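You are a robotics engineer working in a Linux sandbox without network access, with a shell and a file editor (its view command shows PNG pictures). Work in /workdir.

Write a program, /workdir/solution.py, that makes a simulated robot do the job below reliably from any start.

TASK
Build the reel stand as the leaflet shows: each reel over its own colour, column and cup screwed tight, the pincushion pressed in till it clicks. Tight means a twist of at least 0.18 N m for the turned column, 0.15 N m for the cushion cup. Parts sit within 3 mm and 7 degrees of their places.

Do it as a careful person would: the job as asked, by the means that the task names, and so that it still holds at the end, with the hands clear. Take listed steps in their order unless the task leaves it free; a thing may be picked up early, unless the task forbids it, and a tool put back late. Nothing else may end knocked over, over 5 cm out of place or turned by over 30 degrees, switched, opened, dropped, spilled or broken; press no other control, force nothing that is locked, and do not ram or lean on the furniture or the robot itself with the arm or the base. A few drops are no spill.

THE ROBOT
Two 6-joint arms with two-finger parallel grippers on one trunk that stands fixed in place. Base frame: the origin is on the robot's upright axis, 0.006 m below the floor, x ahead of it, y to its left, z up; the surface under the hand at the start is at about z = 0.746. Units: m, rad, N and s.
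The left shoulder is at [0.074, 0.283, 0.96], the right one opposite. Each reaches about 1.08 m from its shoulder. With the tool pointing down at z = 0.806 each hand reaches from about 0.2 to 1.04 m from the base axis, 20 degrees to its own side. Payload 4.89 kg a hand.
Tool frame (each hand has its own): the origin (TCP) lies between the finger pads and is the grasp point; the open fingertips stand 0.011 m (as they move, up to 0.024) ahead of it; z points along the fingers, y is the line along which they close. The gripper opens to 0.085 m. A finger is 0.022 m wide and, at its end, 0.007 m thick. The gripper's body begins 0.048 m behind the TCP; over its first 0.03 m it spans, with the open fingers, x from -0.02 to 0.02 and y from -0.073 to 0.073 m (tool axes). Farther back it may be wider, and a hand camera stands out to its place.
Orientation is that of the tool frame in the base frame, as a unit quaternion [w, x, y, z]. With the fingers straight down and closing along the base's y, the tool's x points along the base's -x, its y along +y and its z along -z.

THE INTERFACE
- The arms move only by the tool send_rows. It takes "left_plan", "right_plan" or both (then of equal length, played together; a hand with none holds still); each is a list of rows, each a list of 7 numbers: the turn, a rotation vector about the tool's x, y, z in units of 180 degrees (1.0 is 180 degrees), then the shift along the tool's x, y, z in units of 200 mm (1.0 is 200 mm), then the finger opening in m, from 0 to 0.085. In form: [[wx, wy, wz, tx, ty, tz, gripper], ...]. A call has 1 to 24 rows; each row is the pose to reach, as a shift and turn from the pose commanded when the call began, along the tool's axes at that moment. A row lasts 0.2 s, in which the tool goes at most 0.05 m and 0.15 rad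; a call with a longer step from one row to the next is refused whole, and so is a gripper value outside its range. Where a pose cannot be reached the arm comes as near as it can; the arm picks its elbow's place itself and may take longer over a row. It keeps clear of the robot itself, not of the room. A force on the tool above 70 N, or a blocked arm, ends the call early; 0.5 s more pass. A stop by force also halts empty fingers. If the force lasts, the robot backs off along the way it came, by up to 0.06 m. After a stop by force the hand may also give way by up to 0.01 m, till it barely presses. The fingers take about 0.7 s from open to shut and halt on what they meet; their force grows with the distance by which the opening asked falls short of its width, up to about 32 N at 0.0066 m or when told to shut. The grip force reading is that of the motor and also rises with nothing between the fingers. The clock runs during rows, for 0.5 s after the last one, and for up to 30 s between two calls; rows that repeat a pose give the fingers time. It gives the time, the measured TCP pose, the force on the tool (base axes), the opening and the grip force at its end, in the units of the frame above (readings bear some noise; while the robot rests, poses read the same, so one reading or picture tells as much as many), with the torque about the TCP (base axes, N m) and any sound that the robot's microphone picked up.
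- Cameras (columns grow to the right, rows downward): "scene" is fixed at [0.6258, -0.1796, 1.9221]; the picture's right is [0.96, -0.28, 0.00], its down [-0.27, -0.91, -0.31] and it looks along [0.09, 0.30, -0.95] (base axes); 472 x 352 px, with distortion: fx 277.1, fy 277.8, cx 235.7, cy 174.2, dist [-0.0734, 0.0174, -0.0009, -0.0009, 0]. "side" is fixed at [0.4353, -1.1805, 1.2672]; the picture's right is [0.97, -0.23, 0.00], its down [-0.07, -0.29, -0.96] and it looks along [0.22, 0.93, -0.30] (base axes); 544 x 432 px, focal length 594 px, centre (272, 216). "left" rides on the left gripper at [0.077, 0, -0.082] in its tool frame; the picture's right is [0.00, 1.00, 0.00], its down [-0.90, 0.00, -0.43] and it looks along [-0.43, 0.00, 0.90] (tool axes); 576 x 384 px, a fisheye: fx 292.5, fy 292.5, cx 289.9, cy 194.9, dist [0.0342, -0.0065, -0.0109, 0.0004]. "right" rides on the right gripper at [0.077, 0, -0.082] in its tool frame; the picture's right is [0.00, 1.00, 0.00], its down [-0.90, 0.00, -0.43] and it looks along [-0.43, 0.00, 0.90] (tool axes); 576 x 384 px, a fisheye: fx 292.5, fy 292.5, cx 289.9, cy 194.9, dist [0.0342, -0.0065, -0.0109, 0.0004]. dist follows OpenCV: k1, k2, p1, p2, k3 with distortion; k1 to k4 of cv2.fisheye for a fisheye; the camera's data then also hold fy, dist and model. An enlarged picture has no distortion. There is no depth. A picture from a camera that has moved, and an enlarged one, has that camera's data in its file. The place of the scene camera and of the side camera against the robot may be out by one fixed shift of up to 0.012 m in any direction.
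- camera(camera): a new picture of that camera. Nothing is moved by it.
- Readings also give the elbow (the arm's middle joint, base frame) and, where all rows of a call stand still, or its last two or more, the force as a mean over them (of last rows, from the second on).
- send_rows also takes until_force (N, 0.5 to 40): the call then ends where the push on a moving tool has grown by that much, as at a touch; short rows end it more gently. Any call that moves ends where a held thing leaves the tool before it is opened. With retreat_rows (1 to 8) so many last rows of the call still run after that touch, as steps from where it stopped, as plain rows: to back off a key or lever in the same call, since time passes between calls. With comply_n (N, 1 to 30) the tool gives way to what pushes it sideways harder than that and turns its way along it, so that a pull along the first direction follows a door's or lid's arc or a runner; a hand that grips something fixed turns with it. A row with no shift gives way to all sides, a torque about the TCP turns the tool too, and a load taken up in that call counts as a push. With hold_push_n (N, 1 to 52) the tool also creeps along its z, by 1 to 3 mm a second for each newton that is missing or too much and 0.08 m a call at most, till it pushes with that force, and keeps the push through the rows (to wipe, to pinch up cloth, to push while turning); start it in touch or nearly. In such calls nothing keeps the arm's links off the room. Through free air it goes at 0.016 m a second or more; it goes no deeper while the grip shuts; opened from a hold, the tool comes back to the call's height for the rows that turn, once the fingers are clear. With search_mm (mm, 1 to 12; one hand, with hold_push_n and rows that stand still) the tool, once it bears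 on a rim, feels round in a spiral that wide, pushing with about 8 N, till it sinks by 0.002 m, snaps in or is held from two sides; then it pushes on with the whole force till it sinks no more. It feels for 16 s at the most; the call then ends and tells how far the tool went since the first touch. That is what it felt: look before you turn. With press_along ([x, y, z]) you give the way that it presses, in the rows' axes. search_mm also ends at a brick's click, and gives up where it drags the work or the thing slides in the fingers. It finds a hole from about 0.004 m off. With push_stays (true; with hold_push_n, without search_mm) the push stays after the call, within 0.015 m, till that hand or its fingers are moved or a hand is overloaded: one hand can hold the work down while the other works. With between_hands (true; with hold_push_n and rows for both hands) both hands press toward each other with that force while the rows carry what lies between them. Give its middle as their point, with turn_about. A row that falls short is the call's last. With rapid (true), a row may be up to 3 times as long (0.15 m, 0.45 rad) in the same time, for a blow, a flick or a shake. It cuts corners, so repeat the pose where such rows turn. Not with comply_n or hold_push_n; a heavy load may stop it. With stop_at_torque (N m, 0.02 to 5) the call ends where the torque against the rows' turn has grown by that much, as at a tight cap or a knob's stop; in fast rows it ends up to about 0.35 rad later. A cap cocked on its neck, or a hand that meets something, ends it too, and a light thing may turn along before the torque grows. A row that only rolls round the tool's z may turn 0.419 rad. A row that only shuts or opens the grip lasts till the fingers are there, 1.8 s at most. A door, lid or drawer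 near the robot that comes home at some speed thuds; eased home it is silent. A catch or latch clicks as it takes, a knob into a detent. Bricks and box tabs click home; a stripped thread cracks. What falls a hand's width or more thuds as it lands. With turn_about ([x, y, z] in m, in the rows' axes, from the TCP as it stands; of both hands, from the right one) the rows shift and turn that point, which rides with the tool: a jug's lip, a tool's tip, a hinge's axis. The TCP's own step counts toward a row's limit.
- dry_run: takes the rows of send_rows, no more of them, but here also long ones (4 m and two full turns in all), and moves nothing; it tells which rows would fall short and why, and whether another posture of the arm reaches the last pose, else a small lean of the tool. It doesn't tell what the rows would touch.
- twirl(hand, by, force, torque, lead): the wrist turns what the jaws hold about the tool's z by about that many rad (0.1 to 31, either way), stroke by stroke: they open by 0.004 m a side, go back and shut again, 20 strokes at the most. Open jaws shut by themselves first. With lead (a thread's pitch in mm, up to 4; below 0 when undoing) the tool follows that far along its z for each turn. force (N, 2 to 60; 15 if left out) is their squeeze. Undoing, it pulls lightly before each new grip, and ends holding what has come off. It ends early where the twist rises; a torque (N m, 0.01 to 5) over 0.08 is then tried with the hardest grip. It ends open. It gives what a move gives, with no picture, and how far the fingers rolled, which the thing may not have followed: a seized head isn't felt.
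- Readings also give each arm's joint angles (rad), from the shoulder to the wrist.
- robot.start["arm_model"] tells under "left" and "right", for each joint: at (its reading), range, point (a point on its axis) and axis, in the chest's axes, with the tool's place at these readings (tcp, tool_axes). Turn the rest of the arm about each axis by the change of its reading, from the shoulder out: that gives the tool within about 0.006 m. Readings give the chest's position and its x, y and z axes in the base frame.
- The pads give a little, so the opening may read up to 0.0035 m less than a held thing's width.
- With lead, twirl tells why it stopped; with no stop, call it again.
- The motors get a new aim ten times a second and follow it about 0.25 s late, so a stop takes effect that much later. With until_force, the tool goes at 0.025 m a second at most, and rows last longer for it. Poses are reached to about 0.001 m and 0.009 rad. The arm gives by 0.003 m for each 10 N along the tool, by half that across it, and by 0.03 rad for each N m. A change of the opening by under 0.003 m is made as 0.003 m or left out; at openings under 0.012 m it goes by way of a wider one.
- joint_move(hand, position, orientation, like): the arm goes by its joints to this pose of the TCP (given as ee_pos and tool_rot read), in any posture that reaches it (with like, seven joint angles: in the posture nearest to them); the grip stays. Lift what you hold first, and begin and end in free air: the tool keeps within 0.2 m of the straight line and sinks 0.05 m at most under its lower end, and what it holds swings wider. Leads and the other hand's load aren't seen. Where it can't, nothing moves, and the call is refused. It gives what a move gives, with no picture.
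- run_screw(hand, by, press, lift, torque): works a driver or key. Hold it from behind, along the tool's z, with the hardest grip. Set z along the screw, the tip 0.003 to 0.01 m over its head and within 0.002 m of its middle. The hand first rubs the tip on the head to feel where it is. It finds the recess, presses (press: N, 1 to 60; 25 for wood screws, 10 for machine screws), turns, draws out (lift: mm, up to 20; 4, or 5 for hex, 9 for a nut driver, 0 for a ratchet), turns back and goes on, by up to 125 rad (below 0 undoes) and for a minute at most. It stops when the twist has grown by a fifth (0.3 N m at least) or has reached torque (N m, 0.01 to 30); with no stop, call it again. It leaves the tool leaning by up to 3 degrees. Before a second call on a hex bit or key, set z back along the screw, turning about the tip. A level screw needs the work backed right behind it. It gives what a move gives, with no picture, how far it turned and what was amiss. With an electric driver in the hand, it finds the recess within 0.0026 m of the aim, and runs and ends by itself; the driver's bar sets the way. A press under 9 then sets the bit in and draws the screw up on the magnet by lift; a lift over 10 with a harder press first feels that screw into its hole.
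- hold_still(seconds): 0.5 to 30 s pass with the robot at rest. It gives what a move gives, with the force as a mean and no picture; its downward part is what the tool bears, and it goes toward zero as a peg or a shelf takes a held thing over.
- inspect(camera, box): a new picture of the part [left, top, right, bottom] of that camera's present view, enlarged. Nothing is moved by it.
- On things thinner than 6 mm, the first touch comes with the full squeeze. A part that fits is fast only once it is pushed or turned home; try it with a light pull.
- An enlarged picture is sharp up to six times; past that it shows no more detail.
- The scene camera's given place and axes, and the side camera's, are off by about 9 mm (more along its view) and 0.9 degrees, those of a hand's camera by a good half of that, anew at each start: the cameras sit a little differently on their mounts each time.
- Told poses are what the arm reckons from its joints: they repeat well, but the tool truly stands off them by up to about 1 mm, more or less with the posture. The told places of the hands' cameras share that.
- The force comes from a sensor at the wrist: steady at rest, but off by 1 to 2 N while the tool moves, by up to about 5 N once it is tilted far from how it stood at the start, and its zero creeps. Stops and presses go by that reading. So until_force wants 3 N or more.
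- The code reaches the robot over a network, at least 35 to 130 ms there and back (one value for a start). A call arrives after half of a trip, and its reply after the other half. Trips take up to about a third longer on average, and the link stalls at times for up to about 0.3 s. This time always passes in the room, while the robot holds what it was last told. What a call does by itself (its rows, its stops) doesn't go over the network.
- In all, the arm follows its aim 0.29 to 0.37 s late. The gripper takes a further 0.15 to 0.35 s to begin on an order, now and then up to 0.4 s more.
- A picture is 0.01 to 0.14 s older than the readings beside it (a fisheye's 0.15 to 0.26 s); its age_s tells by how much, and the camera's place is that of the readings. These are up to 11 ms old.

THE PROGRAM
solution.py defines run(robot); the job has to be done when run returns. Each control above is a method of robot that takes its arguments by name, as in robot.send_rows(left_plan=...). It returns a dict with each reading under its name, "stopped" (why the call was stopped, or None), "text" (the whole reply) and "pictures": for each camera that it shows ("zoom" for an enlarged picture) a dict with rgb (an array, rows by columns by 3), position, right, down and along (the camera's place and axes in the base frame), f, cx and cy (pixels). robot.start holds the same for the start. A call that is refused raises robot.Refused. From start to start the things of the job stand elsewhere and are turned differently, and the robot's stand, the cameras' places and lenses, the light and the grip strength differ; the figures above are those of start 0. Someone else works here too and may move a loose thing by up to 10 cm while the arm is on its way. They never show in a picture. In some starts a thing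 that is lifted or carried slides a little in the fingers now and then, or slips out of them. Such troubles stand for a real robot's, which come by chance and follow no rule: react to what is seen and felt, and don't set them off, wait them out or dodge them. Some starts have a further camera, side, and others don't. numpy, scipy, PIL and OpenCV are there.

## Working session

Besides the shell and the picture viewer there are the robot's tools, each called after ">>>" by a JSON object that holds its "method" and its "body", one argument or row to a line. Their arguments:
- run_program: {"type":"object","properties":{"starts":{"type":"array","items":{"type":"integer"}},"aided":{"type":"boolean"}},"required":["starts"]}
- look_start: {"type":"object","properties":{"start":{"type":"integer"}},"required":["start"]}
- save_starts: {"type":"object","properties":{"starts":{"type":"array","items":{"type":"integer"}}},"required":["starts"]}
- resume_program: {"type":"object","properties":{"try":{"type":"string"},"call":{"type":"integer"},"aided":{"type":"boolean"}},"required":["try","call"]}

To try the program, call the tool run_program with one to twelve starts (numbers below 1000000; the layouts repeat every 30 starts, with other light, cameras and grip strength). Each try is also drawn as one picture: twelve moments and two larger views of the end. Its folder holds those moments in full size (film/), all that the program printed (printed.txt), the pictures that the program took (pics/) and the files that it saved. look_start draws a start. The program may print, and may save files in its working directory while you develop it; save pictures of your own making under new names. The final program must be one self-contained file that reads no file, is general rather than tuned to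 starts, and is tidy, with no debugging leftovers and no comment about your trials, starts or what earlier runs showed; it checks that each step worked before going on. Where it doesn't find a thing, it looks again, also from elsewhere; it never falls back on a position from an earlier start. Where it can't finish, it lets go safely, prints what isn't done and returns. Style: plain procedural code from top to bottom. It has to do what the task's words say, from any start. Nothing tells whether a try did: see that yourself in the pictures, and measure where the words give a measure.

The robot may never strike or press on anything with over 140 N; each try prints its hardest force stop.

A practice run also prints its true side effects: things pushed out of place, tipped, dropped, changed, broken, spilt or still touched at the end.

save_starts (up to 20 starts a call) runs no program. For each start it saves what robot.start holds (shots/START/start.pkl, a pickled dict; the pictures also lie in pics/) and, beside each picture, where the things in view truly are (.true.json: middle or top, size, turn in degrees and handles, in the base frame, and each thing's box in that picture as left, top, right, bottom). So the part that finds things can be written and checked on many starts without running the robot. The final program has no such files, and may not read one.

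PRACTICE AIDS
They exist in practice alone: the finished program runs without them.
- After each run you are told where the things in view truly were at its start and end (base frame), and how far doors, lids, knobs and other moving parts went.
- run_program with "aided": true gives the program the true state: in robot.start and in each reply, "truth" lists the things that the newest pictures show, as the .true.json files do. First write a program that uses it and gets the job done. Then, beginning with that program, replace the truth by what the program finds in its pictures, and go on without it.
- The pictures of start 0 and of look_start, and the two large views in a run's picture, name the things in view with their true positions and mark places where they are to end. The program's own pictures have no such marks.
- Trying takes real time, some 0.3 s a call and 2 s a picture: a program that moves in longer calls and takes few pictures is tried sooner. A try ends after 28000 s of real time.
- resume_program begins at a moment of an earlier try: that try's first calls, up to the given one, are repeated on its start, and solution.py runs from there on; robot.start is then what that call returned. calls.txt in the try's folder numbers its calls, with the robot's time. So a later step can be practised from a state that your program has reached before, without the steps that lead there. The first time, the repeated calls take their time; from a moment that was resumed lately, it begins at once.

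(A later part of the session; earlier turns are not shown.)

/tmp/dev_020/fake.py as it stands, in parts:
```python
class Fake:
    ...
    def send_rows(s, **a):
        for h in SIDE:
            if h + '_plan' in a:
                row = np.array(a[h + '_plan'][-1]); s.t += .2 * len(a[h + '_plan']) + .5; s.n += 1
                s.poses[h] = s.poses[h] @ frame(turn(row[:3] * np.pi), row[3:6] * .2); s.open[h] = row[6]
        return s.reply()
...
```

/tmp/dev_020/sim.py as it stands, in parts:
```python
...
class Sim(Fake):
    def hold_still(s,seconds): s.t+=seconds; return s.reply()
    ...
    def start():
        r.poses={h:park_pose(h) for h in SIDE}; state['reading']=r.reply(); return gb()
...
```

>>> {"method": "run_program", "body": {
  "starts": [250,251,252,253,254,255,256,257,258,259,260,261]
}}

```text
start 250: the program ran to its end; ended at 1608 s after 635 calls; force stops 0; side effects: none; picture: runs/028_start250/film.png
truly, at the start (base frame, m): iron foot middle [0.755, 0.086, 0.777], turned 151.0 degrees; brass washer middle [0.678, -0.044, 0.745], turned -40.0 degrees; reel tier middle [0.872, 0.345, 0.755], turned -102.0 degrees; button dish middle [0.74, 0.356, 0.747], turned -125.0 degrees; reel pin middle [0.78, -0.11, 0.77], turned -102.0 degrees; cotton reel middle [0.682, -0.283, 0.758], turned 2.0 degrees; reel pin middle [0.829, -0.121, 0.77], turned -102.0 degrees; cotton reel middle [0.548, -0.243, 0.748], turned 101.0 degrees; reel pin middle [0.769, -0.159, 0.77], turned -102.0 degrees; cotton reel middle [0.708, -0.355, 0.758], turned -158.0 degrees; reel pin middle [0.818, -0.17, 0.77], turned -102.0 degrees; cotton reel middle [0.628, -0.29, 0.758], turned -145.0 degrees; turned column middle [0.814, 0.194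, 0.755], turned -171.0 degrees; cushion cup middle [0.761, 0.501, 0.749], turned 127.0 degrees; velvet pincushion middle [0.768, -0.221, 0.759], turned 151.0 degrees; grey work board middle [0.768, 0.051, 0.742], turned -102.0 degrees
truly, at the end (base frame, m): iron foot middle [0.712, 0.078, 0.777], turned 151.0 degrees; brass washer middle [0.713, 0.078, 0.767], turned -26.0 degrees; reel tier middle [0.713, 0.078, 0.786], turned -120.0 degrees; button dish middle [0.712, 0.078, 0.872], turned -160.0 degrees; reel pin middle [0.864, 0.107, 0.755], turned -35.0 degrees; cotton reel middle [0.7, 0.128, 0.804], turned 107.0 degrees; reel pin middle [0.662, 0.065, 0.802], turned -87.0 degrees; cotton reel middle [0.662, 0.064, 0.804], turned 145.0 degrees; reel pin middle [0.7, 0.128, 0.802], turned -47.0 degrees; cotton reel middle [0.726, 0.028, 0.804], turned -69.0 degrees; reel pin middle [0.726, 0.028, 0.802], turned -27.0 degrees; cotton reel middle [0.854, 0.089, 0.756], turned -30.0 degrees; turned column middle [0.712, 0.078, 0.84], turned 52.0 degrees; cushion cup middle [0.712, 0.078, 0.889], turned 68.0 degrees; velvet pincushion middle [0.712, 0.078, 0.916], turned 166.0 degrees
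Not done: blue reel

start 251: the program ran to its end; ended at 1142 s after 442 calls; force stops 0; side effects: none; picture: runs/028_start251/film.png
truly, at the start (base frame, m): iron foot middle [0.649, 0.119, 0.782], turned 140.0 degrees; brass washer middle [0.73, 0.271, 0.751], turned -156.0 degrees; reel tier middle [0.792, 0.479, 0.76], turned -82.0 degrees; button dish middle [0.649, 0.359, 0.753], turned -82.0 degrees; reel pin middle [0.841, -0.01, 0.775], turned -82.0 degrees; cotton reel middle [0.807, -0.136, 0.763], turned 141.0 degrees; reel pin middle [0.89, -0.003, 0.775], turned -82.0 degrees; cotton reel middle [0.727, -0.314, 0.753], turned -134.0 degrees; reel pin middle [0.848, -0.059, 0.775], turned -82.0 degrees; cotton reel middle [0.834, 0.035, 0.763], turned 16.0 degrees; reel pin middle [0.898, -0.052, 0.775], turned -82.0 degrees; cotton reel middle [0.724, -0.039, 0.763], turned -40.0 degrees; turned column middle [0.877, 0.262, 0.76], turned -33.0 degrees; cushion cup middle [0.57, 0.561, 0.754], turned 24.0 degrees; velvet pincushion middle [0.733, -0.125, 0.764], turned -11.0 degrees; grey work board middle [0.774, 0.137, 0.747], turned -82.0 degrees
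truly, at the end (base frame, m): iron foot middle [0.701, 0.111, 0.782], turned 139.0 degrees; brass washer middle [0.701, 0.111, 0.773], turned 144.0 degrees; reel tier middle [0.701, 0.111, 0.791], turned -105.0 degrees; button dish middle [0.701, 0.11, 0.878], turned -102.0 degrees; reel pin middle [0.745, 0.136, 0.807], turned -52.0 degrees; cotton reel middle [0.675, 0.155, 0.809], turned -114.0 degrees; reel pin middle [0.655, 0.085, 0.807], turned -81.0 degrees; cotton reel middle [0.655, 0.084, 0.809], turned 0.0 degrees; reel pin middle [0.675, 0.155, 0.807], turned -65.0 degrees; cotton reel middle [0.726, 0.065, 0.809], turned 46.0 degrees; reel pin middle [0.726, 0.065, 0.807], turned -8.0 degrees; cotton reel middle [0.745, 0.136, 0.809], turned -11.0 degrees; turned column middle [0.701, 0.111, 0.845], turned 22.0 degrees; cushion cup middle [0.701, 0.111, 0.894], turned -38.0 degrees; velvet pincushion middle [0.701, 0.111, 0.921], turned 4.0 degrees
The reel stand is built.

start 252: the program ran to its end; ended at 1208 s after 461 calls; force stops 0; side effects: none; picture: runs/028_start252/film.png
truly, at the start (base frame, m): iron foot middle [0.896, -0.059, 0.785], turned 88.0 degrees; brass washer middle [0.756, 0.053, 0.754], turned -64.0 degrees; reel tier middle [0.874, 0.2, 0.763], turned 84.0 degrees; button dish middle [0.66, 0.127, 0.746], turned -17.0 degrees; reel pin middle [0.834, -0.311, 0.778], turned -95.0 degrees; cotton reel middle [0.692, -0.474, 0.766], turned -93.0 degrees; reel pin middle [0.884, -0.315, 0.778], turned -95.0 degrees; cotton reel middle [0.798, -0.496, 0.766], turned -151.0 degrees; reel pin middle [0.83, -0.361, 0.778], turned -95.0 degrees; cotton reel middle [0.645, -0.226, 0.756], turned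 -96.0 degrees; reel pin middle [0.88, -0.365, 0.778], turned -95.0 degrees; cotton reel middle [0.776, -0.379, 0.766], turned 154.0 degrees; turned column middle [0.765, -0.267, 0.763], turned 178.0 degrees; cushion cup middle [0.747, 0.239, 0.767], turned 32.0 degrees; velvet pincushion middle [0.658, -0.416, 0.767], turned -175.0 degrees; grey work board middle [0.802, -0.153, 0.75], turned -95.0 degrees
truly, at the end (base frame, m): iron foot middle [0.731, -0.087, 0.785], turned 88.0 degrees; brass washer middle [0.731, -0.088, 0.776], turned -79.0 degrees; reel tier middle [0.731, -0.087, 0.794], turned 60.0 degrees; button dish middle [0.731, -0.087, 0.881], turned -8.0 degrees; reel pin middle [0.781, -0.074, 0.81], turned -80.0 degrees; cotton reel middle [0.745, -0.138, 0.812], turned 14.0 degrees; reel pin middle [0.681, -0.1, 0.81], turned -80.0 degrees; cotton reel middle [0.781, -0.074, 0.812], turned -122.0 degrees; reel pin middle [0.719, -0.037, 0.81], turned -20.0 degrees; cotton reel middle [0.718, -0.037, 0.812], turned -6.0 degrees; reel pin middle [0.745, -0.138, 0.81], turned -19.0 degrees; cotton reel middle [0.68, -0.1, 0.812], turned -161.0 degrees; turned column middle [0.731, -0.087, 0.848], turned -71.0 degrees; cushion cup middle [0.731, -0.087, 0.897], turned -11.0 degrees; velvet pincushion middle [0.731, -0.087, 0.924], turned -144.0 degrees
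The reel stand is built.

start 253: the program ran to its end; ended at 1231 s after 455 calls; force stops 0; side effects: none; picture: runs/028_start253/film.png
truly, at the start (base frame, m): iron foot middle [0.69, 0.077, 0.778], turned -3.0 degrees; brass washer middle [0.589, -0.065, 0.742], turned 69.0 degrees; reel tier middle [0.867, 0.394, 0.756], turned 72.0 degrees; button dish middle [0.667, 0.366, 0.744], turned -135.0 degrees; reel pin middle [0.77, -0.138, 0.771], turned -101.0 degrees; cotton reel middle [0.62, -0.125, 0.759], turned 140.0 degrees; reel pin middle [0.819, -0.148, 0.771], turned -101.0 degrees; cotton reel middle [0.618, -0.208, 0.759], turned -87.0 degrees; reel pin middle [0.76, -0.187, 0.771], turned -101.0 degrees; cotton reel middle [0.621, -0.372, 0.759], turned -80.0 degrees; reel pin middle [0.809, -0.197, 0.771], turned -101.0 degrees; cotton reel middle [0.755, -0.09, 0.759], turned -77.0 degrees; turned column middle [0.757, 0.178, 0.756], turned -52.0 degrees; cushion cup middle [0.753, 0.47, 0.75], turned 92.0 degrees; velvet pincushion middle [0.527, -0.247, 0.753], turned 27.0 degrees; grey work board middle [0.756, 0.023, 0.743], turned -101.0 degrees
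truly, at the end (base frame, m): iron foot middle [0.683, 0.039, 0.778], turned -3.0 degrees; brass washer middle [0.683, 0.038, 0.768], turned 112.0 degrees; reel tier middle [0.683, 0.039, 0.787], turned 30.0 degrees; button dish middle [0.683, 0.039, 0.873], turned -157.0 degrees; reel pin middle [0.733, 0.026, 0.803], turned -178.0 degrees; cotton reel middle [0.67, -0.012, 0.805], turned -175.0 degrees; reel pin middle [0.633, 0.052, 0.803], turned -101.0 degrees; cotton reel middle [0.733, 0.026, 0.805], turned -91.0 degrees; reel pin middle [0.697, 0.089, 0.803], turned -68.0 degrees; cotton reel middle [0.697, 0.088, 0.805], turned -5.0 degrees; reel pin middle [0.67, -0.011, 0.803], turned -55.0 degrees; cotton reel middle [0.633, 0.052, 0.805], turned -137.0 degrees; turned column middle [0.683, 0.039, 0.841], turned 159.0 degrees; cushion cup middle [0.683, 0.039, 0.89], turned 32.0 degrees; velvet pincushion middle [0.683, 0.039, 0.917], turned 43.0 degrees
The reel stand is built.

start 254: the program ran to its end; ended at 1253 s after 484 calls; force stops 0; side effects: none; picture: runs/028_start254/film.png
truly, at the start (base frame, m): iron foot middle [0.831, 0.155, 0.777], turned 8.0 degrees; brass washer middle [0.87, 0.258, 0.746], turned -7.0 degrees; reel tier middle [0.839, 0.47, 0.755], turned 28.0 degrees; button dish middle [0.686, 0.499, 0.738], turned -178.0 degrees; reel pin middle [0.862, -0.1, 0.77], turned -86.0 degrees; cotton reel middle [0.851, -0.187, 0.758], turned 85.0 degrees; reel pin middle [0.912, -0.096, 0.77], turned -86.0 degrees; cotton reel middle [0.733, -0.369, 0.758], turned 59.0 degrees; reel pin middle [0.865, -0.149, 0.77], turned -86.0 degrees; cotton reel middle [0.635, 0.088, 0.746], turned 90.0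 degrees; reel pin middle [0.915, -0.146, 0.77], turned -86.0 degrees; cotton reel middle [0.913, -0.191, 0.758], turned 159.0 degrees; turned column middle [0.759, 0.241, 0.755], turned -144.0 degrees; cushion cup middle [0.607, 0.406, 0.749], turned -23.0 degrees; velvet pincushion middle [0.602, -0.026, 0.749], turned 167.0 degrees
truly, at the end (base frame, m): iron foot middle [0.762, 0.019, 0.777], turned -7.0 degrees; brass washer middle [0.763, 0.019, 0.768], turned -26.0 degrees; reel tier middle [0.762, 0.02, 0.786], turned -15.0 degrees; button dish middle [0.762, 0.019, 0.873], turned 89.0 degrees; reel pin middle [0.807, 0.046, 0.802], turned -147.0 degrees; cotton reel middle [0.717, -0.006, 0.804], turned 24.0 degrees; reel pin middle [0.717, -0.006, 0.802], turned -86.0 degrees; cotton reel middle [0.788, -0.026, 0.804], turned 29.0 degrees; reel pin middle [0.736, 0.064, 0.802], turned -103.0 degrees; cotton reel middle [0.807, 0.047, 0.804], turned 94.0 degrees; reel pin middle [0.788, -0.026, 0.802], turned -10.0 degrees; cotton reel middle [0.736, 0.064, 0.804], turned -171.0 degrees; turned column middle [0.762, 0.019, 0.84], turned 62.0 degrees; cushion cup middle [0.762, 0.019, 0.889], turned -64.0 degrees; velvet pincushion middle [0.762, 0.019, 0.916], turned 135.0 degrees
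The reel stand is built.

start 255: the program ran to its end; ended at 1228 s after 464 calls; force stops 0; side effects: none; picture: runs/028_start255/film.png
truly, at the start (base frame, m): iron foot middle [0.818, -0.11, 0.776], turned 138.0 degrees; brass washer middle [0.649, 0.133, 0.743], turned 77.0 degrees; reel tier middle [0.845, 0.294, 0.755], turned -79.0 degrees; button dish middle [0.705, 0.318, 0.747], turned 82.0 degrees; reel pin middle [0.822, -0.231, 0.769], turned -92.0 degrees; cotton reel middle [0.764, -0.254, 0.758], turned -143.0 degrees; reel pin middle [0.872, -0.233, 0.769], turned -92.0 degrees; cotton reel middle [0.84, -0.403, 0.758], turned -80.0 degrees; reel pin middle [0.821, -0.281, 0.769], turned -92.0 degrees; cotton reel middle [0.623, -0.291, 0.748], turned -175.0 degrees; reel pin middle [0.871, -0.283, 0.769], turned -92.0 degrees; cotton reel middle [0.629, -0.182, 0.748], turned -25.0 degrees; turned column middle [0.909, 0.069, 0.754], turned -135.0 degrees; cushion cup middle [0.619, 0.291, 0.749], turned -3.0 degrees; velvet pincushion middle [0.564, -0.457, 0.748], turned 76.0 degrees
truly, at the end (base frame, m): iron foot middle [0.752, -0.044, 0.776], turned 138.0 degrees; brass washer middle [0.752, -0.043, 0.767], turned 94.0 degrees; reel tier middle [0.752, -0.044, 0.786], turned -105.0 degrees; button dish middle [0.752, -0.043, 0.872], turned 63.0 degrees; reel pin middle [0.797, -0.018, 0.801], turned -76.0 degrees; cotton reel middle [0.726, 0.002, 0.804], turned 172.0 degrees; reel pin middle [0.707, -0.07, 0.801], turned -78.0 degrees; cotton reel middle [0.707, -0.071, 0.804], turned -65.0 degrees; reel pin middle [0.726, 0.002, 0.801], turned -125.0 degrees; cotton reel middle [0.778, -0.088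, 0.804], turned 155.0 degrees; reel pin middle [0.778, -0.088, 0.801], turned -138.0 degrees; cotton reel middle [0.796, -0.018, 0.804], turned 4.0 degrees; turned column middle [0.752, -0.044, 0.84], turned 166.0 degrees; cushion cup middle [0.752, -0.044, 0.888], turned -45.0 degrees; velvet pincushion middle [0.752, -0.044, 0.915], turned -150.0 degrees
The reel stand is built.

start 256: the program ran to its end; ended at 1229 s after 474 calls; force stops 0; side effects: none; picture: runs/028_start256/film.png
truly, at the start (base frame, m): iron foot middle [0.434, -0.096, 0.78], turned -112.0 degrees; brass washer middle [0.504, 0.067, 0.75], turned -159.0 degrees; reel tier middle [0.561, 0.234, 0.759], turned -78.0 degrees; button dish middle [0.374, 0.303, 0.742], turned -169.0 degrees; reel pin middle [0.656, -0.257, 0.774], turned -79.0 degrees; cotton reel middle [0.583, -0.238, 0.762], turned -29.0 degrees; reel pin middle [0.705, -0.247, 0.774], turned -79.0 degrees; cotton reel middle [0.601, -0.396, 0.762], turned 91.0 degrees; reel pin middle [0.666, -0.306, 0.774], turned -79.0 degrees; cotton reel middle [0.748, -0.348, 0.762], turned -168.0 degrees; reel pin middle [0.715, -0.296, 0.774], turned -79.0 degrees; cotton reel middle [0.539, -0.522, 0.762], turned 167.0 degrees; turned column middle [0.691, -0.039, 0.759], turned -179.0 degrees; cushion cup middle [0.347, 0.152, 0.753], turned -91.0 degrees; velvet pincushion middle [0.716, -0.469, 0.763], turned 3.0 degrees; grey work board middle [0.582, -0.114, 0.746], turned -79.0 degrees
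truly, at the end (base frame, m): iron foot middle [0.499, -0.084, 0.781], turned -112.0 degrees; brass washer middle [0.499, -0.085, 0.772], turned 171.0 degrees; reel tier middle [0.499, -0.085, 0.79], turned -120.0 degrees; button dish middle [0.499, -0.084, 0.877], turned -145.0 degrees; reel pin middle [0.548, -0.071, 0.806], turned -62.0 degrees; cotton reel middle [0.485, -0.035, 0.808], turned 61.0 degrees; reel pin middle [0.449, -0.099, 0.806], turned -47.0 degrees; cotton reel middle [0.448, -0.099, 0.808], turned 136.0 degrees; reel pin middle [0.485, -0.035, 0.806], turned -3.0 degrees; cotton reel middle [0.511, -0.135, 0.808], turned -111.0 degrees; reel pin middle [0.512, -0.135, 0.806], turned -109.0 degrees; cotton reel middle [0.548, -0.071, 0.808], turned -133.0 degrees; turned column middle [0.499, -0.084, 0.844], turned -11.0 degrees; cushion cup middle [0.499, -0.084, 0.893], turned -119.0 degrees; velvet pincushion middle [0.499, -0.084, 0.92], turned 48.0 degrees; felt hat middle [0.658, 0.715, 1.101], turned 12.0 degrees
The reel stand is built.

start 257: the program ran to its end; ended at 1207 s after 447 calls; force stops 0; side effects: none; picture: runs/028_start257/film.png
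truly, at the start (base frame, m): iron foot middle [0.657, 0.204, 0.792], turned -54.0 degrees; brass washer middle [0.841, 0.24, 0.761], turned -30.0 degrees; reel tier middle [0.695, 0.586, 0.771], turned -144.0 degrees; button dish middle [0.476, 0.536, 0.753], turned -140.0 degrees; reel pin middle [0.834, 0.037, 0.786], turned -76.0 degrees; cotton reel middle [0.743, 0.049, 0.774], turned -168.0 degrees; reel pin middle [0.882, 0.049, 0.786], turned -76.0 degrees; cotton reel middle [0.718, -0.205, 0.774], turned -119.0 degrees; reel pin middle [0.846, -0.012, 0.786], turned -76.0 degrees; cotton reel middle [0.805, -0.191, 0.774], turned 103.0 degrees; reel pin middle [0.895, 0.001, 0.786], turned -76.0 degrees; cotton reel middle [0.734, -0.12, 0.774], turned 15.0 degrees; turned column middle [0.681, 0.331, 0.77], turned -68.0 degrees; cushion cup middle [0.651, 0.403, 0.775], turned -12.0 degrees; velvet pincushion middle [0.867, -0.077, 0.775], turned 47.0 degrees
truly, at the end (base frame, m): iron foot middle [0.675, 0.172, 0.792], turned -69.0 degrees; brass washer middle [0.675, 0.172, 0.783], turned -20.0 degrees; reel tier middle [0.675, 0.172, 0.802], turned 180.0 degrees; button dish middle [0.675, 0.172, 0.888], turned 171.0 degrees; reel pin middle [0.712, 0.208, 0.817], turned -30.0 degrees; cotton reel middle [0.712, 0.209, 0.82], turned -122.0 degrees; reel pin middle [0.638, 0.136, 0.817], turned -60.0 degrees; cotton reel middle [0.638, 0.209, 0.82], turned -59.0 degrees; reel pin middle [0.638, 0.209, 0.817], turned -60.0 degrees; cotton reel middle [0.638, 0.135, 0.82], turned 163.0 degrees; reel pin middle [0.712, 0.135, 0.817], turned 30.0 degrees; cotton reel middle [0.711, 0.135, 0.82], turned 15.0 degrees; turned column middle [0.675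, 0.172, 0.856], turned 168.0 degrees; cushion cup middle [0.675, 0.172, 0.905], turned -55.0 degrees; velvet pincushion middle [0.675, 0.172, 0.931], turned 61.0 degrees
The reel stand is built.

start 258: the program ran to its end; ended at 1335 s after 495 calls; force stops 0; side effects: none; picture: runs/028_start258/film.png
truly, at the start (base frame, m): iron foot middle [0.754, 0.116, 0.782], turned -48.0 degrees; brass washer middle [0.925, 0.147, 0.751], turned -132.0 degrees; reel tier middle [0.859, 0.445, 0.76], turned 166.0 degrees; button dish middle [0.741, 0.313, 0.753], turned -9.0 degrees; reel pin middle [0.826, -0.081, 0.775], turned -94.0 degrees; cotton reel middle [0.716, -0.045, 0.763], turned -103.0 degrees; reel pin middle [0.876, -0.084, 0.775], turned -94.0 degrees; cotton reel middle [0.765, -0.105, 0.763], turned 122.0 degrees; reel pin middle [0.823, -0.131, 0.775], turned -94.0 degrees; cotton reel middle [0.603, -0.289, 0.751], turned -88.0 degrees; reel pin middle [0.873, -0.134, 0.775], turned -94.0 degrees; cotton reel middle [0.661, -0.208, 0.763], turned -9.0 degrees; turned column middle [0.793, 0.23, 0.76], turned -121.0 degrees; cushion cup middle [0.644, 0.366, 0.754], turned -144.0 degrees; velvet pincushion middle [0.575, 0.004, 0.754], turned 121.0 degrees; grey work board middle [0.792, 0.077, 0.747], turned -94.0 degrees
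truly, at the end (base frame, m): iron foot middle [0.718, 0.098, 0.782], turned -48.0 degrees; brass washer middle [0.719, 0.098, 0.773], turned -132.0 degrees; reel tier middle [0.719, 0.098, 0.791], turned 135.0 degrees; button dish middle [0.719, 0.098, 0.878], turned -30.0 degrees; reel pin middle [0.77, 0.098, 0.807], turned -63.0 degrees; cotton reel middle [0.769, 0.098, 0.809], turned -103.0 degrees; reel pin middle [0.667, 0.098, 0.807], turned -94.0 degrees; cotton reel middle [0.718, 0.149, 0.809], turned -163.0 degrees; reel pin middle [0.718, 0.15, 0.807], turned 120.0 degrees; cotton reel middle [0.667, 0.097, 0.809], turned 26.0 degrees; reel pin middle [0.719, 0.047, 0.807], turned -34.0 degrees; cotton reel middle [0.718, 0.046, 0.809], turned 64.0 degrees; turned column middle [0.718, 0.098, 0.845], turned 165.0 degrees; cushion cup middle [0.718, 0.098, 0.894], turned 171.0 degrees; velvet pincushion middle [0.718, 0.098, 0.921], turned -69.0 degrees
The reel stand is built.

start 259: the program ran to its end; ended at 1173 s after 460 calls; force stops 0; side effects: none; picture: runs/028_start259/film.png
truly, at the start (base frame, m): iron foot middle [0.649, -0.158, 0.786], turned -29.0 degrees; brass washer middle [0.796, -0.113, 0.755], turned -58.0 degrees; reel tier middle [0.666, 0.172, 0.762], turned -22.0 degrees; button dish middle [0.814, -0.029, 0.757], turned 81.0 degrees; reel pin middle [0.717, -0.442, 0.779], turned -104.0 degrees; cotton reel middle [0.676, -0.657, 0.767], turned -61.0 degrees; reel pin middle [0.765, -0.454, 0.779], turned -104.0 degrees; cotton reel middle [0.621, -0.626, 0.767], turned -133.0 degrees; reel pin middle [0.705, -0.49, 0.779], turned -104.0 degrees; cotton reel middle [0.593, -0.673,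 0.767], turned 60.0 degrees; reel pin middle [0.753, -0.502, 0.779], turned -104.0 degrees; cotton reel middle [0.633, -0.449, 0.767], turned 128.0 degrees; turned column middle [0.809, -0.184, 0.763], turned 90.0 degrees; cushion cup middle [0.817, 0.159, 0.757], turned -38.0 degrees; velvet pincushion middle [0.541, -0.425, 0.768], turned 105.0 degrees; grey work board middle [0.711, -0.28, 0.751], turned -104.0 degrees
truly, at the end (base frame, m): iron foot middle [0.65, -0.158, 0.786], turned -29.0 degrees; brass washer middle [0.65, -0.159, 0.777], turned -58.0 degrees; reel tier middle [0.65, -0.158, 0.795], turned -75.0 degrees; button dish middle [0.649, -0.158, 0.881], turned 61.0 degrees; reel pin middle [0.695, -0.183, 0.811], turned -109.0 degrees; cotton reel middle [0.605, -0.133, 0.813], turned -31.0 degrees; reel pin middle [0.605, -0.133, 0.811], turned -89.0 degrees; cotton reel middle [0.624, -0.203, 0.813], turned -58.0 degrees; reel pin middle [0.675, -0.113, 0.811], turned -33.0 degrees; cotton reel middle [0.694, -0.183, 0.813], turned 138.0 degrees; reel pin middle [0.624, -0.203, 0.811], turned 12.0 degrees; cotton reel middle [0.675, -0.113, 0.813], turned -179.0 degrees; turned column middle [0.65, -0.158, 0.849], turned -26.0 degrees; cushion cup middle [0.65, -0.158, 0.898], turned 159.0 degrees; velvet pincushion middle [0.65, -0.158, 0.925], turned 135.0 degrees
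The reel stand is built.

start 260: the program ran to its end; ended at 1151 s after 445 calls; force stops 0; side effects: none; picture: runs/028_start260/film.png
truly, at the start (base frame, m): iron foot middle [0.854, -0.055, 0.785], turned 42.0 degrees; brass washer middle [0.802, 0.073, 0.754], turned 8.0 degrees; reel tier middle [0.897, 0.225, 0.763], turned 78.0 degrees; button dish middle [0.732, 0.213, 0.756], turned -87.0 degrees; reel pin middle [0.842, -0.276, 0.778], turned -95.0 degrees; cotton reel middle [0.675, -0.274, 0.766], turned 64.0 degrees; reel pin middle [0.891, -0.28, 0.778], turned -95.0 degrees; cotton reel middle [0.751, -0.467, 0.766], turned 177.0 degrees; reel pin middle [0.837, -0.325, 0.778], turned -95.0 degrees; cotton reel middle [0.728, -0.272, 0.766], turned -48.0 degrees; reel pin middle [0.887, -0.33, 0.778], turned -95.0 degrees; cotton reel middle [0.662, -0.39, 0.766], turned -5.0 degrees; turned column middle [0.886, 0.072, 0.763], turned 119.0 degrees; cushion cup middle [0.759, 0.333, 0.757], turned 18.0 degrees; velvet pincushion middle [0.69, -0.545, 0.757], turned 53.0 degrees; grey work board middle [0.811, -0.117, 0.75], turned -95.0 degrees
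truly, at the end (base frame, m): iron foot middle [0.741, -0.05, 0.785], turned 41.0 degrees; brass washer middle [0.741, -0.049, 0.776], turned 9.0 degrees; reel tier middle [0.741, -0.049, 0.794], turned 60.0 degrees; button dish middle [0.741, -0.049, 0.881], turned -120.0 degrees; reel pin middle [0.791, -0.037, 0.81], turned -81.0 degrees; cotton reel middle [0.754, -0.099, 0.812], turned 4.0 degrees; reel pin middle [0.691, -0.063, 0.81], turned -84.0 degrees; cotton reel middle [0.791, -0.037, 0.812], turned -154.0 degrees; reel pin middle [0.728, 0.0, 0.81], turned -10.0 degrees; cotton reel middle [0.728, 0.0, 0.812], turned 27.0 degrees; reel pin middle [0.755, -0.099, 0.81], turned -138.0 degrees; cotton reel middle [0.69, -0.063, 0.812], turned 40.0 degrees; turned column middle [0.741, -0.05, 0.848], turned 66.0 degrees; cushion cup middle [0.741, -0.05, 0.897], turned -25.0 degrees; velvet pincushion middle [0.741, -0.05, 0.924], turned 172.0 degrees
The reel stand is built.

start 261: the program ran to its end; ended at 1250 s after 471 calls; force stops 0; side effects: none; picture: runs/028_start261/film.png
truly, at the start (base frame, m): iron foot middle [0.68, -0.021, 0.795], turned -160.0 degrees; brass washer middle [0.536, 0.068, 0.764], turned 42.0 degrees; reel tier middle [0.608, 0.37, 0.772], turned 88.0 degrees; button dish middle [0.547, 0.191, 0.766], turned -79.0 degrees; reel pin middle [0.755, -0.197, 0.788], turned -79.0 degrees; cotton reel middle [0.573, -0.193, 0.776], turned -15.0 degrees; reel pin middle [0.804, -0.188, 0.788], turned -79.0 degrees; cotton reel middle [0.625, -0.408, 0.776], turned 138.0 degrees; reel pin middle [0.764, -0.246, 0.788], turned -79.0 degrees; cotton reel middle [0.672, -0.18, 0.776], turned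 136.0 degrees; reel pin middle [0.813, -0.237, 0.788], turned -79.0 degrees; cotton reel middle [0.723, -0.444, 0.776], turned -74.0 degrees; turned column middle [0.743, 0.09, 0.773], turned -45.0 degrees; cushion cup middle [0.463, 0.31, 0.767], turned 48.0 degrees; velvet pincushion middle [0.471, -0.065, 0.767], turned 61.0 degrees; grey work board middle [0.682, -0.053, 0.76], turned -79.0 degrees
truly, at the end (base frame, m): iron foot middle [0.631, -0.031, 0.795], turned -160.0 degrees; brass washer middle [0.632, -0.031, 0.786], turned 27.0 degrees; reel tier middle [0.632, -0.031, 0.804], turned 45.0 degrees; button dish middle [0.631, -0.031, 0.891], turned -98.0 degrees; reel pin middle [0.683, -0.031, 0.82], turned -65.0 degrees; cotton reel middle [0.631, -0.083, 0.822], turned 45.0 degrees; reel pin middle [0.58, -0.031, 0.82], turned -65.0 degrees; cotton reel middle [0.683, -0.031, 0.822], turned 169.0 degrees; reel pin middle [0.632, 0.021, 0.82], turned -17.0 degrees; cotton reel middle [0.631, 0.02, 0.822], turned -164.0 degrees; reel pin middle [0.631, -0.082, 0.82], turned -3.0 degrees; cotton reel middle [0.58, -0.031, 0.822], turned -44.0 degrees; turned column middle [0.631, -0.031, 0.858], turned -154.0 degrees; cushion cup middle [0.631, -0.031, 0.907], turned 5.0 degrees; velvet pincushion middle [0.631, -0.031, 0.934], turned 69.0 degrees
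The reel stand is built.
```

View /workdir/runs/028_start250/film.png

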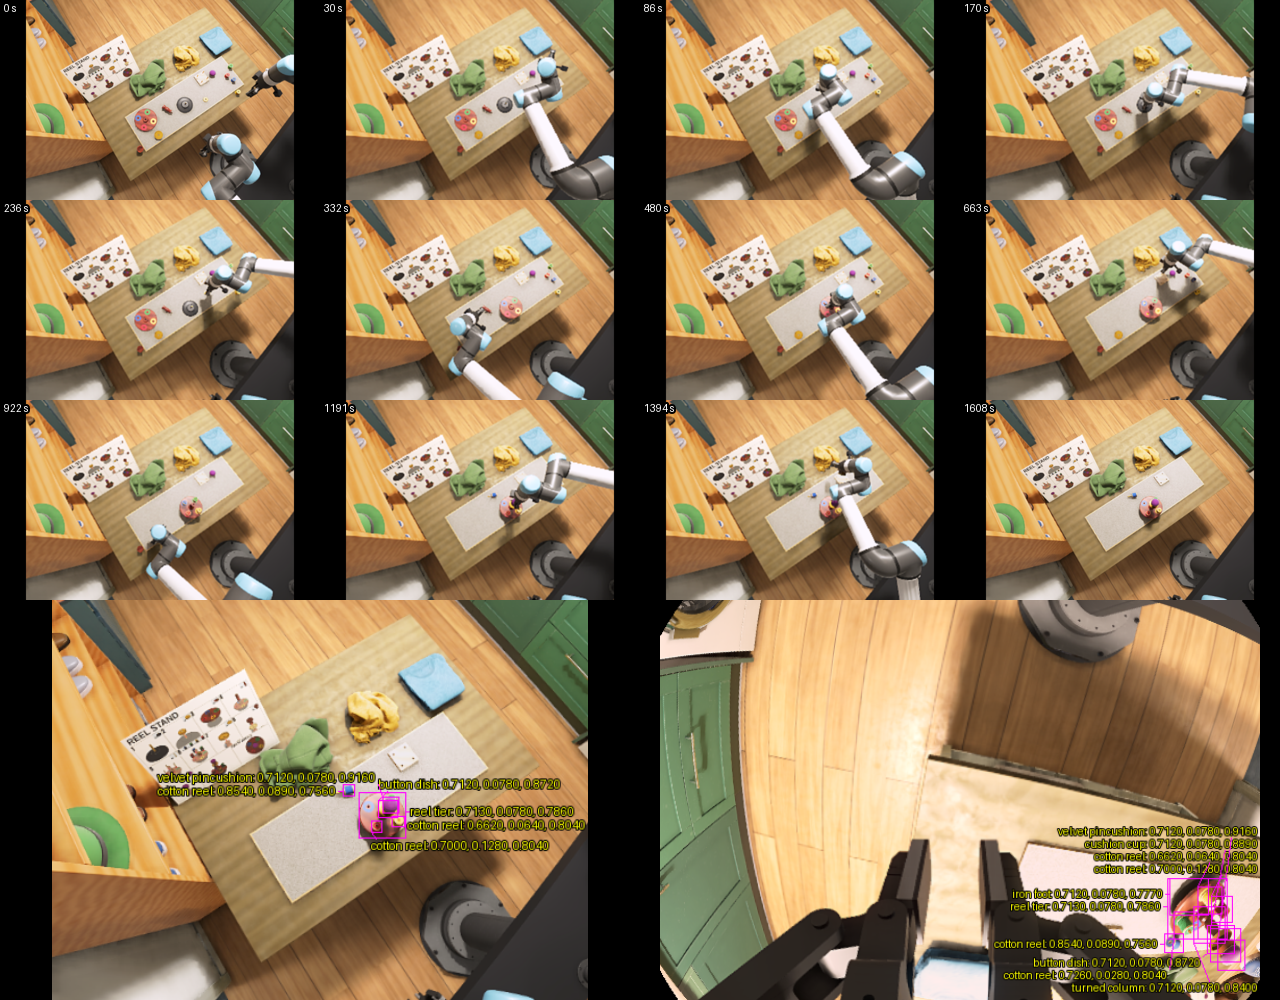

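```bash
cd /workdir/runs/028_start250 && ls; head -5 calls.txt | cut -c1-300; wc -l calls.txt; ls pics | wc -l; ls pics | tail -5; grep -n -i -E "twirl|stop|heard" calls.txt | cut -c1-160 | head -40
```

```text
calls.txt
film
film.png
pics
printed.txt
solution.py
1 2.7 s send_rows
2 5.6 s send_rows
3 5.7 s camera
4 8.7 s send_rows
5 8.8 s inspect
635 calls.txt
470
684_zoom.png
686_zoom.json
686_zoom.png
688_zoom.json
688_zoom.png
172:172 444.7 s twirl
173:173 466.5 s twirl
174:174 479.6 s twirl
420:420 1069.8 s twirl
421:421 1093.2 s twirl
422:422 1106.8 s twirl
```

```bash
cd /workdir && cat > dev/zooms.py <<'EOF'
import sys,glob,cv2,numpy as np
run,lo,hi=sys.argv[1],int(sys.argv[2]),int(sys.argv[3]); S=int(sys.argv[4]) if len(sys.argv)>4 else 160
fs=[f for f in sorted(glob.glob('/workdir/runs/%s/pics/*_zoom.png'%run)) if lo<=int(f.split('/')[-1].split('_')[0])<=hi]
cols=1440//S; M=np.zeros((S*((len(fs)+cols-1)//cols),S*cols,3),'u1')
for i,f in enumerate(fs):
    m=cv2.resize(cv2.imread(f),(S,S),interpolation=cv2.INTER_AREA); cv2.putText(m,f.split('/')[-1].split('_')[0],(2,14),0,.5,(255,0,255),2)
    M[i//cols*S:i//cols*S+S,i%cols*S:i%cols*S+S]=m
cv2.imwrite('/workdir/pics/a.png',M)
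EOF
python3 dev/zooms.py 028_start250 290 470; ls runs/028_start250/film
```

```text
00_0s.png
01_30s.png
02_86s.png
03_170s.png
04_236s.png
05_332s.png
06_480s.png
07_663s.png
08_922s.png
09_1191s.png
10_1394s.png
11_1608s.png
```

View /workdir/pics/a.png

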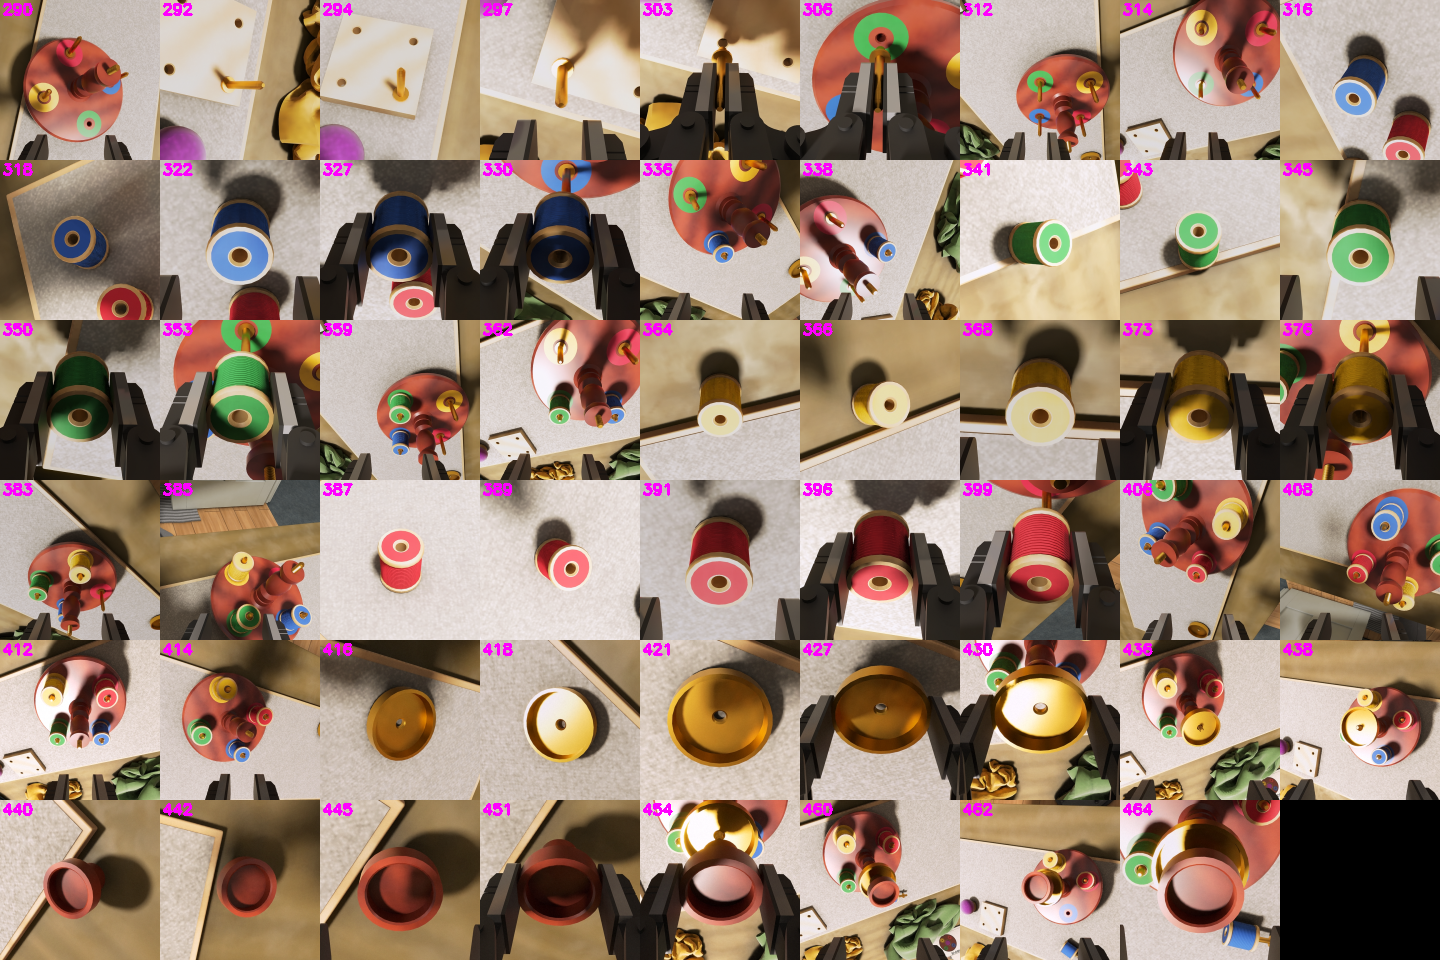

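```bash
cd /workdir/runs/028_start250 && ls pics | awk -F_ '$1>=450 && $1<=463' | tr '\n' ' '; sed -n 400,420p calls.txt | tr '\n' ';'; python3 - <<'EOF'
import json,glob,cv2,numpy as np
ims=[]
for n in (438,454,460,462):
    j=json.load(open('pics/%d_zoom.json'%n)); print(n,{k:j[k] for k in j if k in('position','along','down','clock','time')})
    ims.append(cv2.resize(cv2.imread('pics/%d_zoom.png'%n),(600,600)))
cv2.imwrite('/workdir/pics/a.png',np.vstack([np.hstack(ims[:2]),np.hstack(ims[2:])]))
EOF
```

```text
451_zoom.json 451_zoom.png 454_zoom.json 454_zoom.png 460_zoom.json 460_zoom.png 462_zoom.json 462_zoom.png 400 964.6 s inspect;401 968.0 s send_rows;402 970.3 s send_rows;403 972.1 s send_rows;404 973.2 s hold_still;405 973.3 s inspect;406 977.1 s send_rows;407 978.2 s hold_still;408 978.2 s inspect;409 979.8 s send_rows;410 982.2 s send_rows;411 984.5 s send_rows;412 986.5 s send_rows;413 988.5 s send_rows;414 988.5 s inspect;415 991.3 s send_rows;416 991.4 s inspect;417 998.2 s send_rows;418 998.3 s inspect;419 1001.6 s send_rows;420 1069.8 s twirl;438 {'position': [0.713, 0.1718, 1.0815], 'down': [0.988, 0.0615, 0.142], 'along': [0.1548, -0.4026, -0.9022]}
454 {'position': [0.6453, 0.1089, 1.0232], 'down': [0.825, -0.3629, 0.4332], 'along': [0.3945, -0.1793, -0.9013]}
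460 {'position': [0.578, 0.0798, 1.0777], 'down': [0.5954, -0.4909, 0.636], 'along': [0.6922, -0.0884, -0.7163]}
462 {'position': [0.7121, 0.1716, 1.1004], 'down': [0.987, 0.0588, 0.1493], 'along': [0.1604, -0.3958, -0.9042]}
```

View /workdir/pics/a.png

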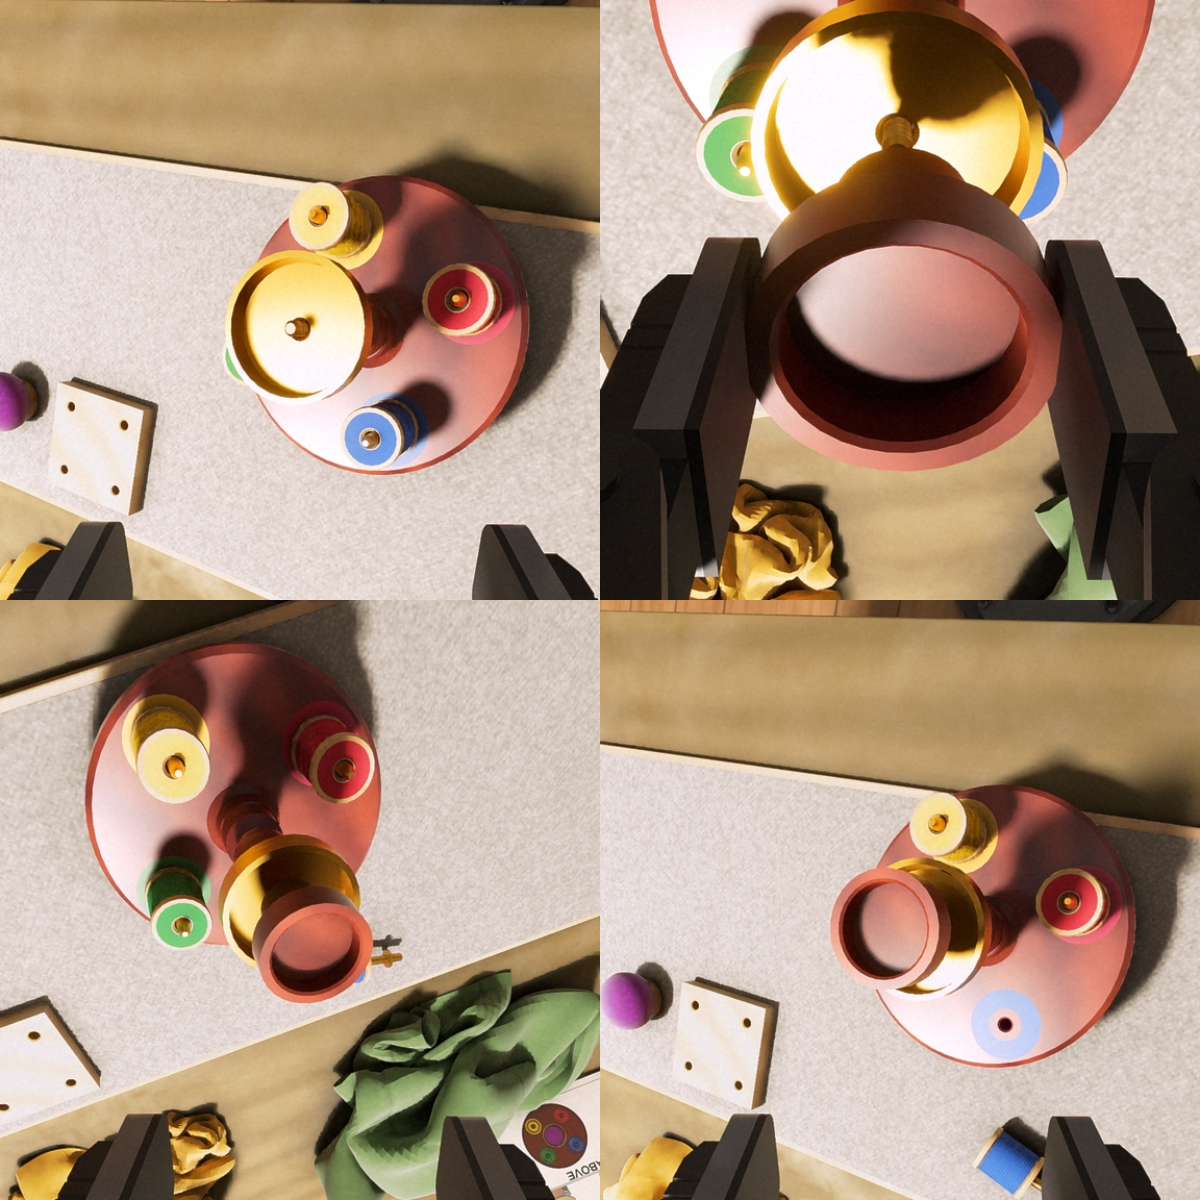

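```bash
cd /workdir && cp solution.py /tmp/clean28.py && cat > solution.py <<'EOF'
def run(robot):
    print(robot.start["text"][:1500].split('truth')[0])
    for k in range(4):
        r = robot.camera(camera="scene")
        print(r["clock"], [(t["centre"], t.get("tilt")) for t in r["truth"] if t["name"] == "cotton reel"])
        r = robot.hold_still(seconds=0.5)
        print([l for l in r["text"].split("\n") if "heard" in l])
    raise RuntimeError("diagnostic only")
EOF
```

```text
(no output)
```

>>> {"method": "resume_program", "body": {
  "try": "028_start250",
  "call": 410,
  "aided": true
}}

```text
start 250: the program crashed; ended at 982 s after 1 calls; force stops 0; side effects: reels cup is still touched; picture: runs/029_start250/film.png
truly, at the start (base frame, m): iron foot middle [0.755, 0.086, 0.777], turned 151.0 degrees; brass washer middle [0.678, -0.044, 0.745], turned -40.0 degrees; reel tier middle [0.872, 0.345, 0.755], turned -102.0 degrees; button dish middle [0.74, 0.356, 0.747], turned -125.0 degrees; reel pin middle [0.78, -0.11, 0.77], turned -102.0 degrees; cotton reel middle [0.682, -0.283, 0.758], turned 2.0 degrees; reel pin middle [0.829, -0.121, 0.77], turned -102.0 degrees; cotton reel middle [0.548, -0.243, 0.748], turned 101.0 degrees; reel pin middle [0.769, -0.159, 0.77], turned -102.0 degrees; cotton reel middle [0.708, -0.355, 0.758], turned -158.0 degrees; reel pin middle [0.818, -0.17, 0.77], turned -102.0 degrees; cotton reel middle [0.628, -0.29, 0.758], turned -145.0 degrees; turned column middle [0.814, 0.194, 0.755], turned -171.0 degrees; cushion cup middle [0.761, 0.501, 0.749], turned 127.0 degrees; velvet pincushion middle [0.768, -0.221, 0.759], turned 151.0 degrees; grey work board middle [0.768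, 0.051, 0.742], turned -102.0 degrees
truly, at the end (base frame, m): iron foot middle [0.712, 0.078, 0.777], turned 151.0 degrees; brass washer middle [0.712, 0.078, 0.767], turned -26.0 degrees; reel tier middle [0.712, 0.078, 0.786], turned -120.0 degrees; button dish middle [0.712, 0.078, 0.872], turned -155.0 degrees; reel pin middle [0.762, 0.092, 0.802], turned -42.0 degrees; cotton reel middle [0.699, 0.128, 0.804], turned 107.0 degrees; reel pin middle [0.662, 0.065, 0.802], turned -87.0 degrees; cotton reel middle [0.661, 0.064, 0.804], turned 145.0 degrees; reel pin middle [0.699, 0.128, 0.802], turned -47.0 degrees; cotton reel middle [0.725, 0.027, 0.804], turned -68.0 degrees; reel pin middle [0.726, 0.028, 0.802], turned -27.0 degrees; cotton reel middle [0.762, 0.091, 0.804], turned -116.0 degrees; turned column middle [0.712, 0.078, 0.84], turned 56.0 degrees; cushion cup middle [0.712, 0.078, 0.892], turned 82.0 degrees; velvet pincushion middle [0.768, -0.221, 0.759], turned 151.0 degrees; grey work board middle [0.768, 0.051, 0.742], turned -102.0 degrees
clock: 982.2
left_ee_pos: [0.712, 0.0777, 0.9183]
left_tool_rot: [-0.002, 0.206, 0.979, 0.0]
left_wrist_force: [0.1, 0.4, 0.8]
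left_ft_torque: [-0.03, -0.09, -0.02]
left_opening: 0.042
left_gripper_force: 31.1
left_joint angles: [0.3, 0.651, 0.0, 1.278, 1.925, 1.569, -0.115]
left_elbow: [0.3039, 0.3371, 1.298]
right_ee_pos: [0.3588, -0.4385, 1.0616]
right_tool_rot: [-0.001, 0.002, 1.0, 0.001]
right_wrist_force: [0.0, 0.8, -1.4]
right_ft_torque: [-0.1, 0.0, 0.03]
right_opening: 0.0408
right_gripper_force: 0.1
right_joint angles: [-0.527, -0.553, 0.0, 2.169, 1.614, 1.569, -0.522]
right_elbow: [-0.13, -0.302, 1.3219]
left joints allow a turn about the tool's z of: [2.793, -3.142]
chest position: [0.0002, 0.0, 0.9598]
chest axes: [[1.0, 0.0, 0.0], [0.0, 1.0, 0.0], [0.0, 0.0, 1.0]]
stopped in row 9 (left hand): the force on the tool changed by as much as was asked; the commanded pose now lies on the row's line, as far along as the tool got
Traceback (most recent call last):
  File "solution.py", line 5, in run
    print(r["clock"], [(t["centre"], t.get("tilt")) for t in r["truth"] if t["name"] == "cotton reel"])
          ~^^^^^^^^^
KeyError: 'clock'
```

```bash
cd /workdir && cat > solution.py <<'EOF'
def run(robot):
    def show(r):
        print([l for l in r["text"].split("\n") if "heard" in l or l.startswith(("clock", "left_wrist", "left_ee"))])
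        r = robot.camera(camera="scene")
        print([(t["centre"], t.get("tilt")) for t in r["truth"] if t["name"] == "cotton reel" and t["centre"][0] > 0.74])
    show(robot.start)
    show(robot.send_rows(left_plan=[[0, 0, 0, 0, 0, 0, 0.0538]] * 6))
    show(robot.send_rows(left_plan=[[0, 0, 0, 0, 0, -z / 4.15 * 0.25, 0.0538] for z in (0.4, 1.4, 2.4, 3.4, 3.95, 4.15, 4.15)]))
    show(robot.hold_still(seconds=3))
    raise RuntimeError("diagnostic only")
EOF
```

```text
(no output)
```

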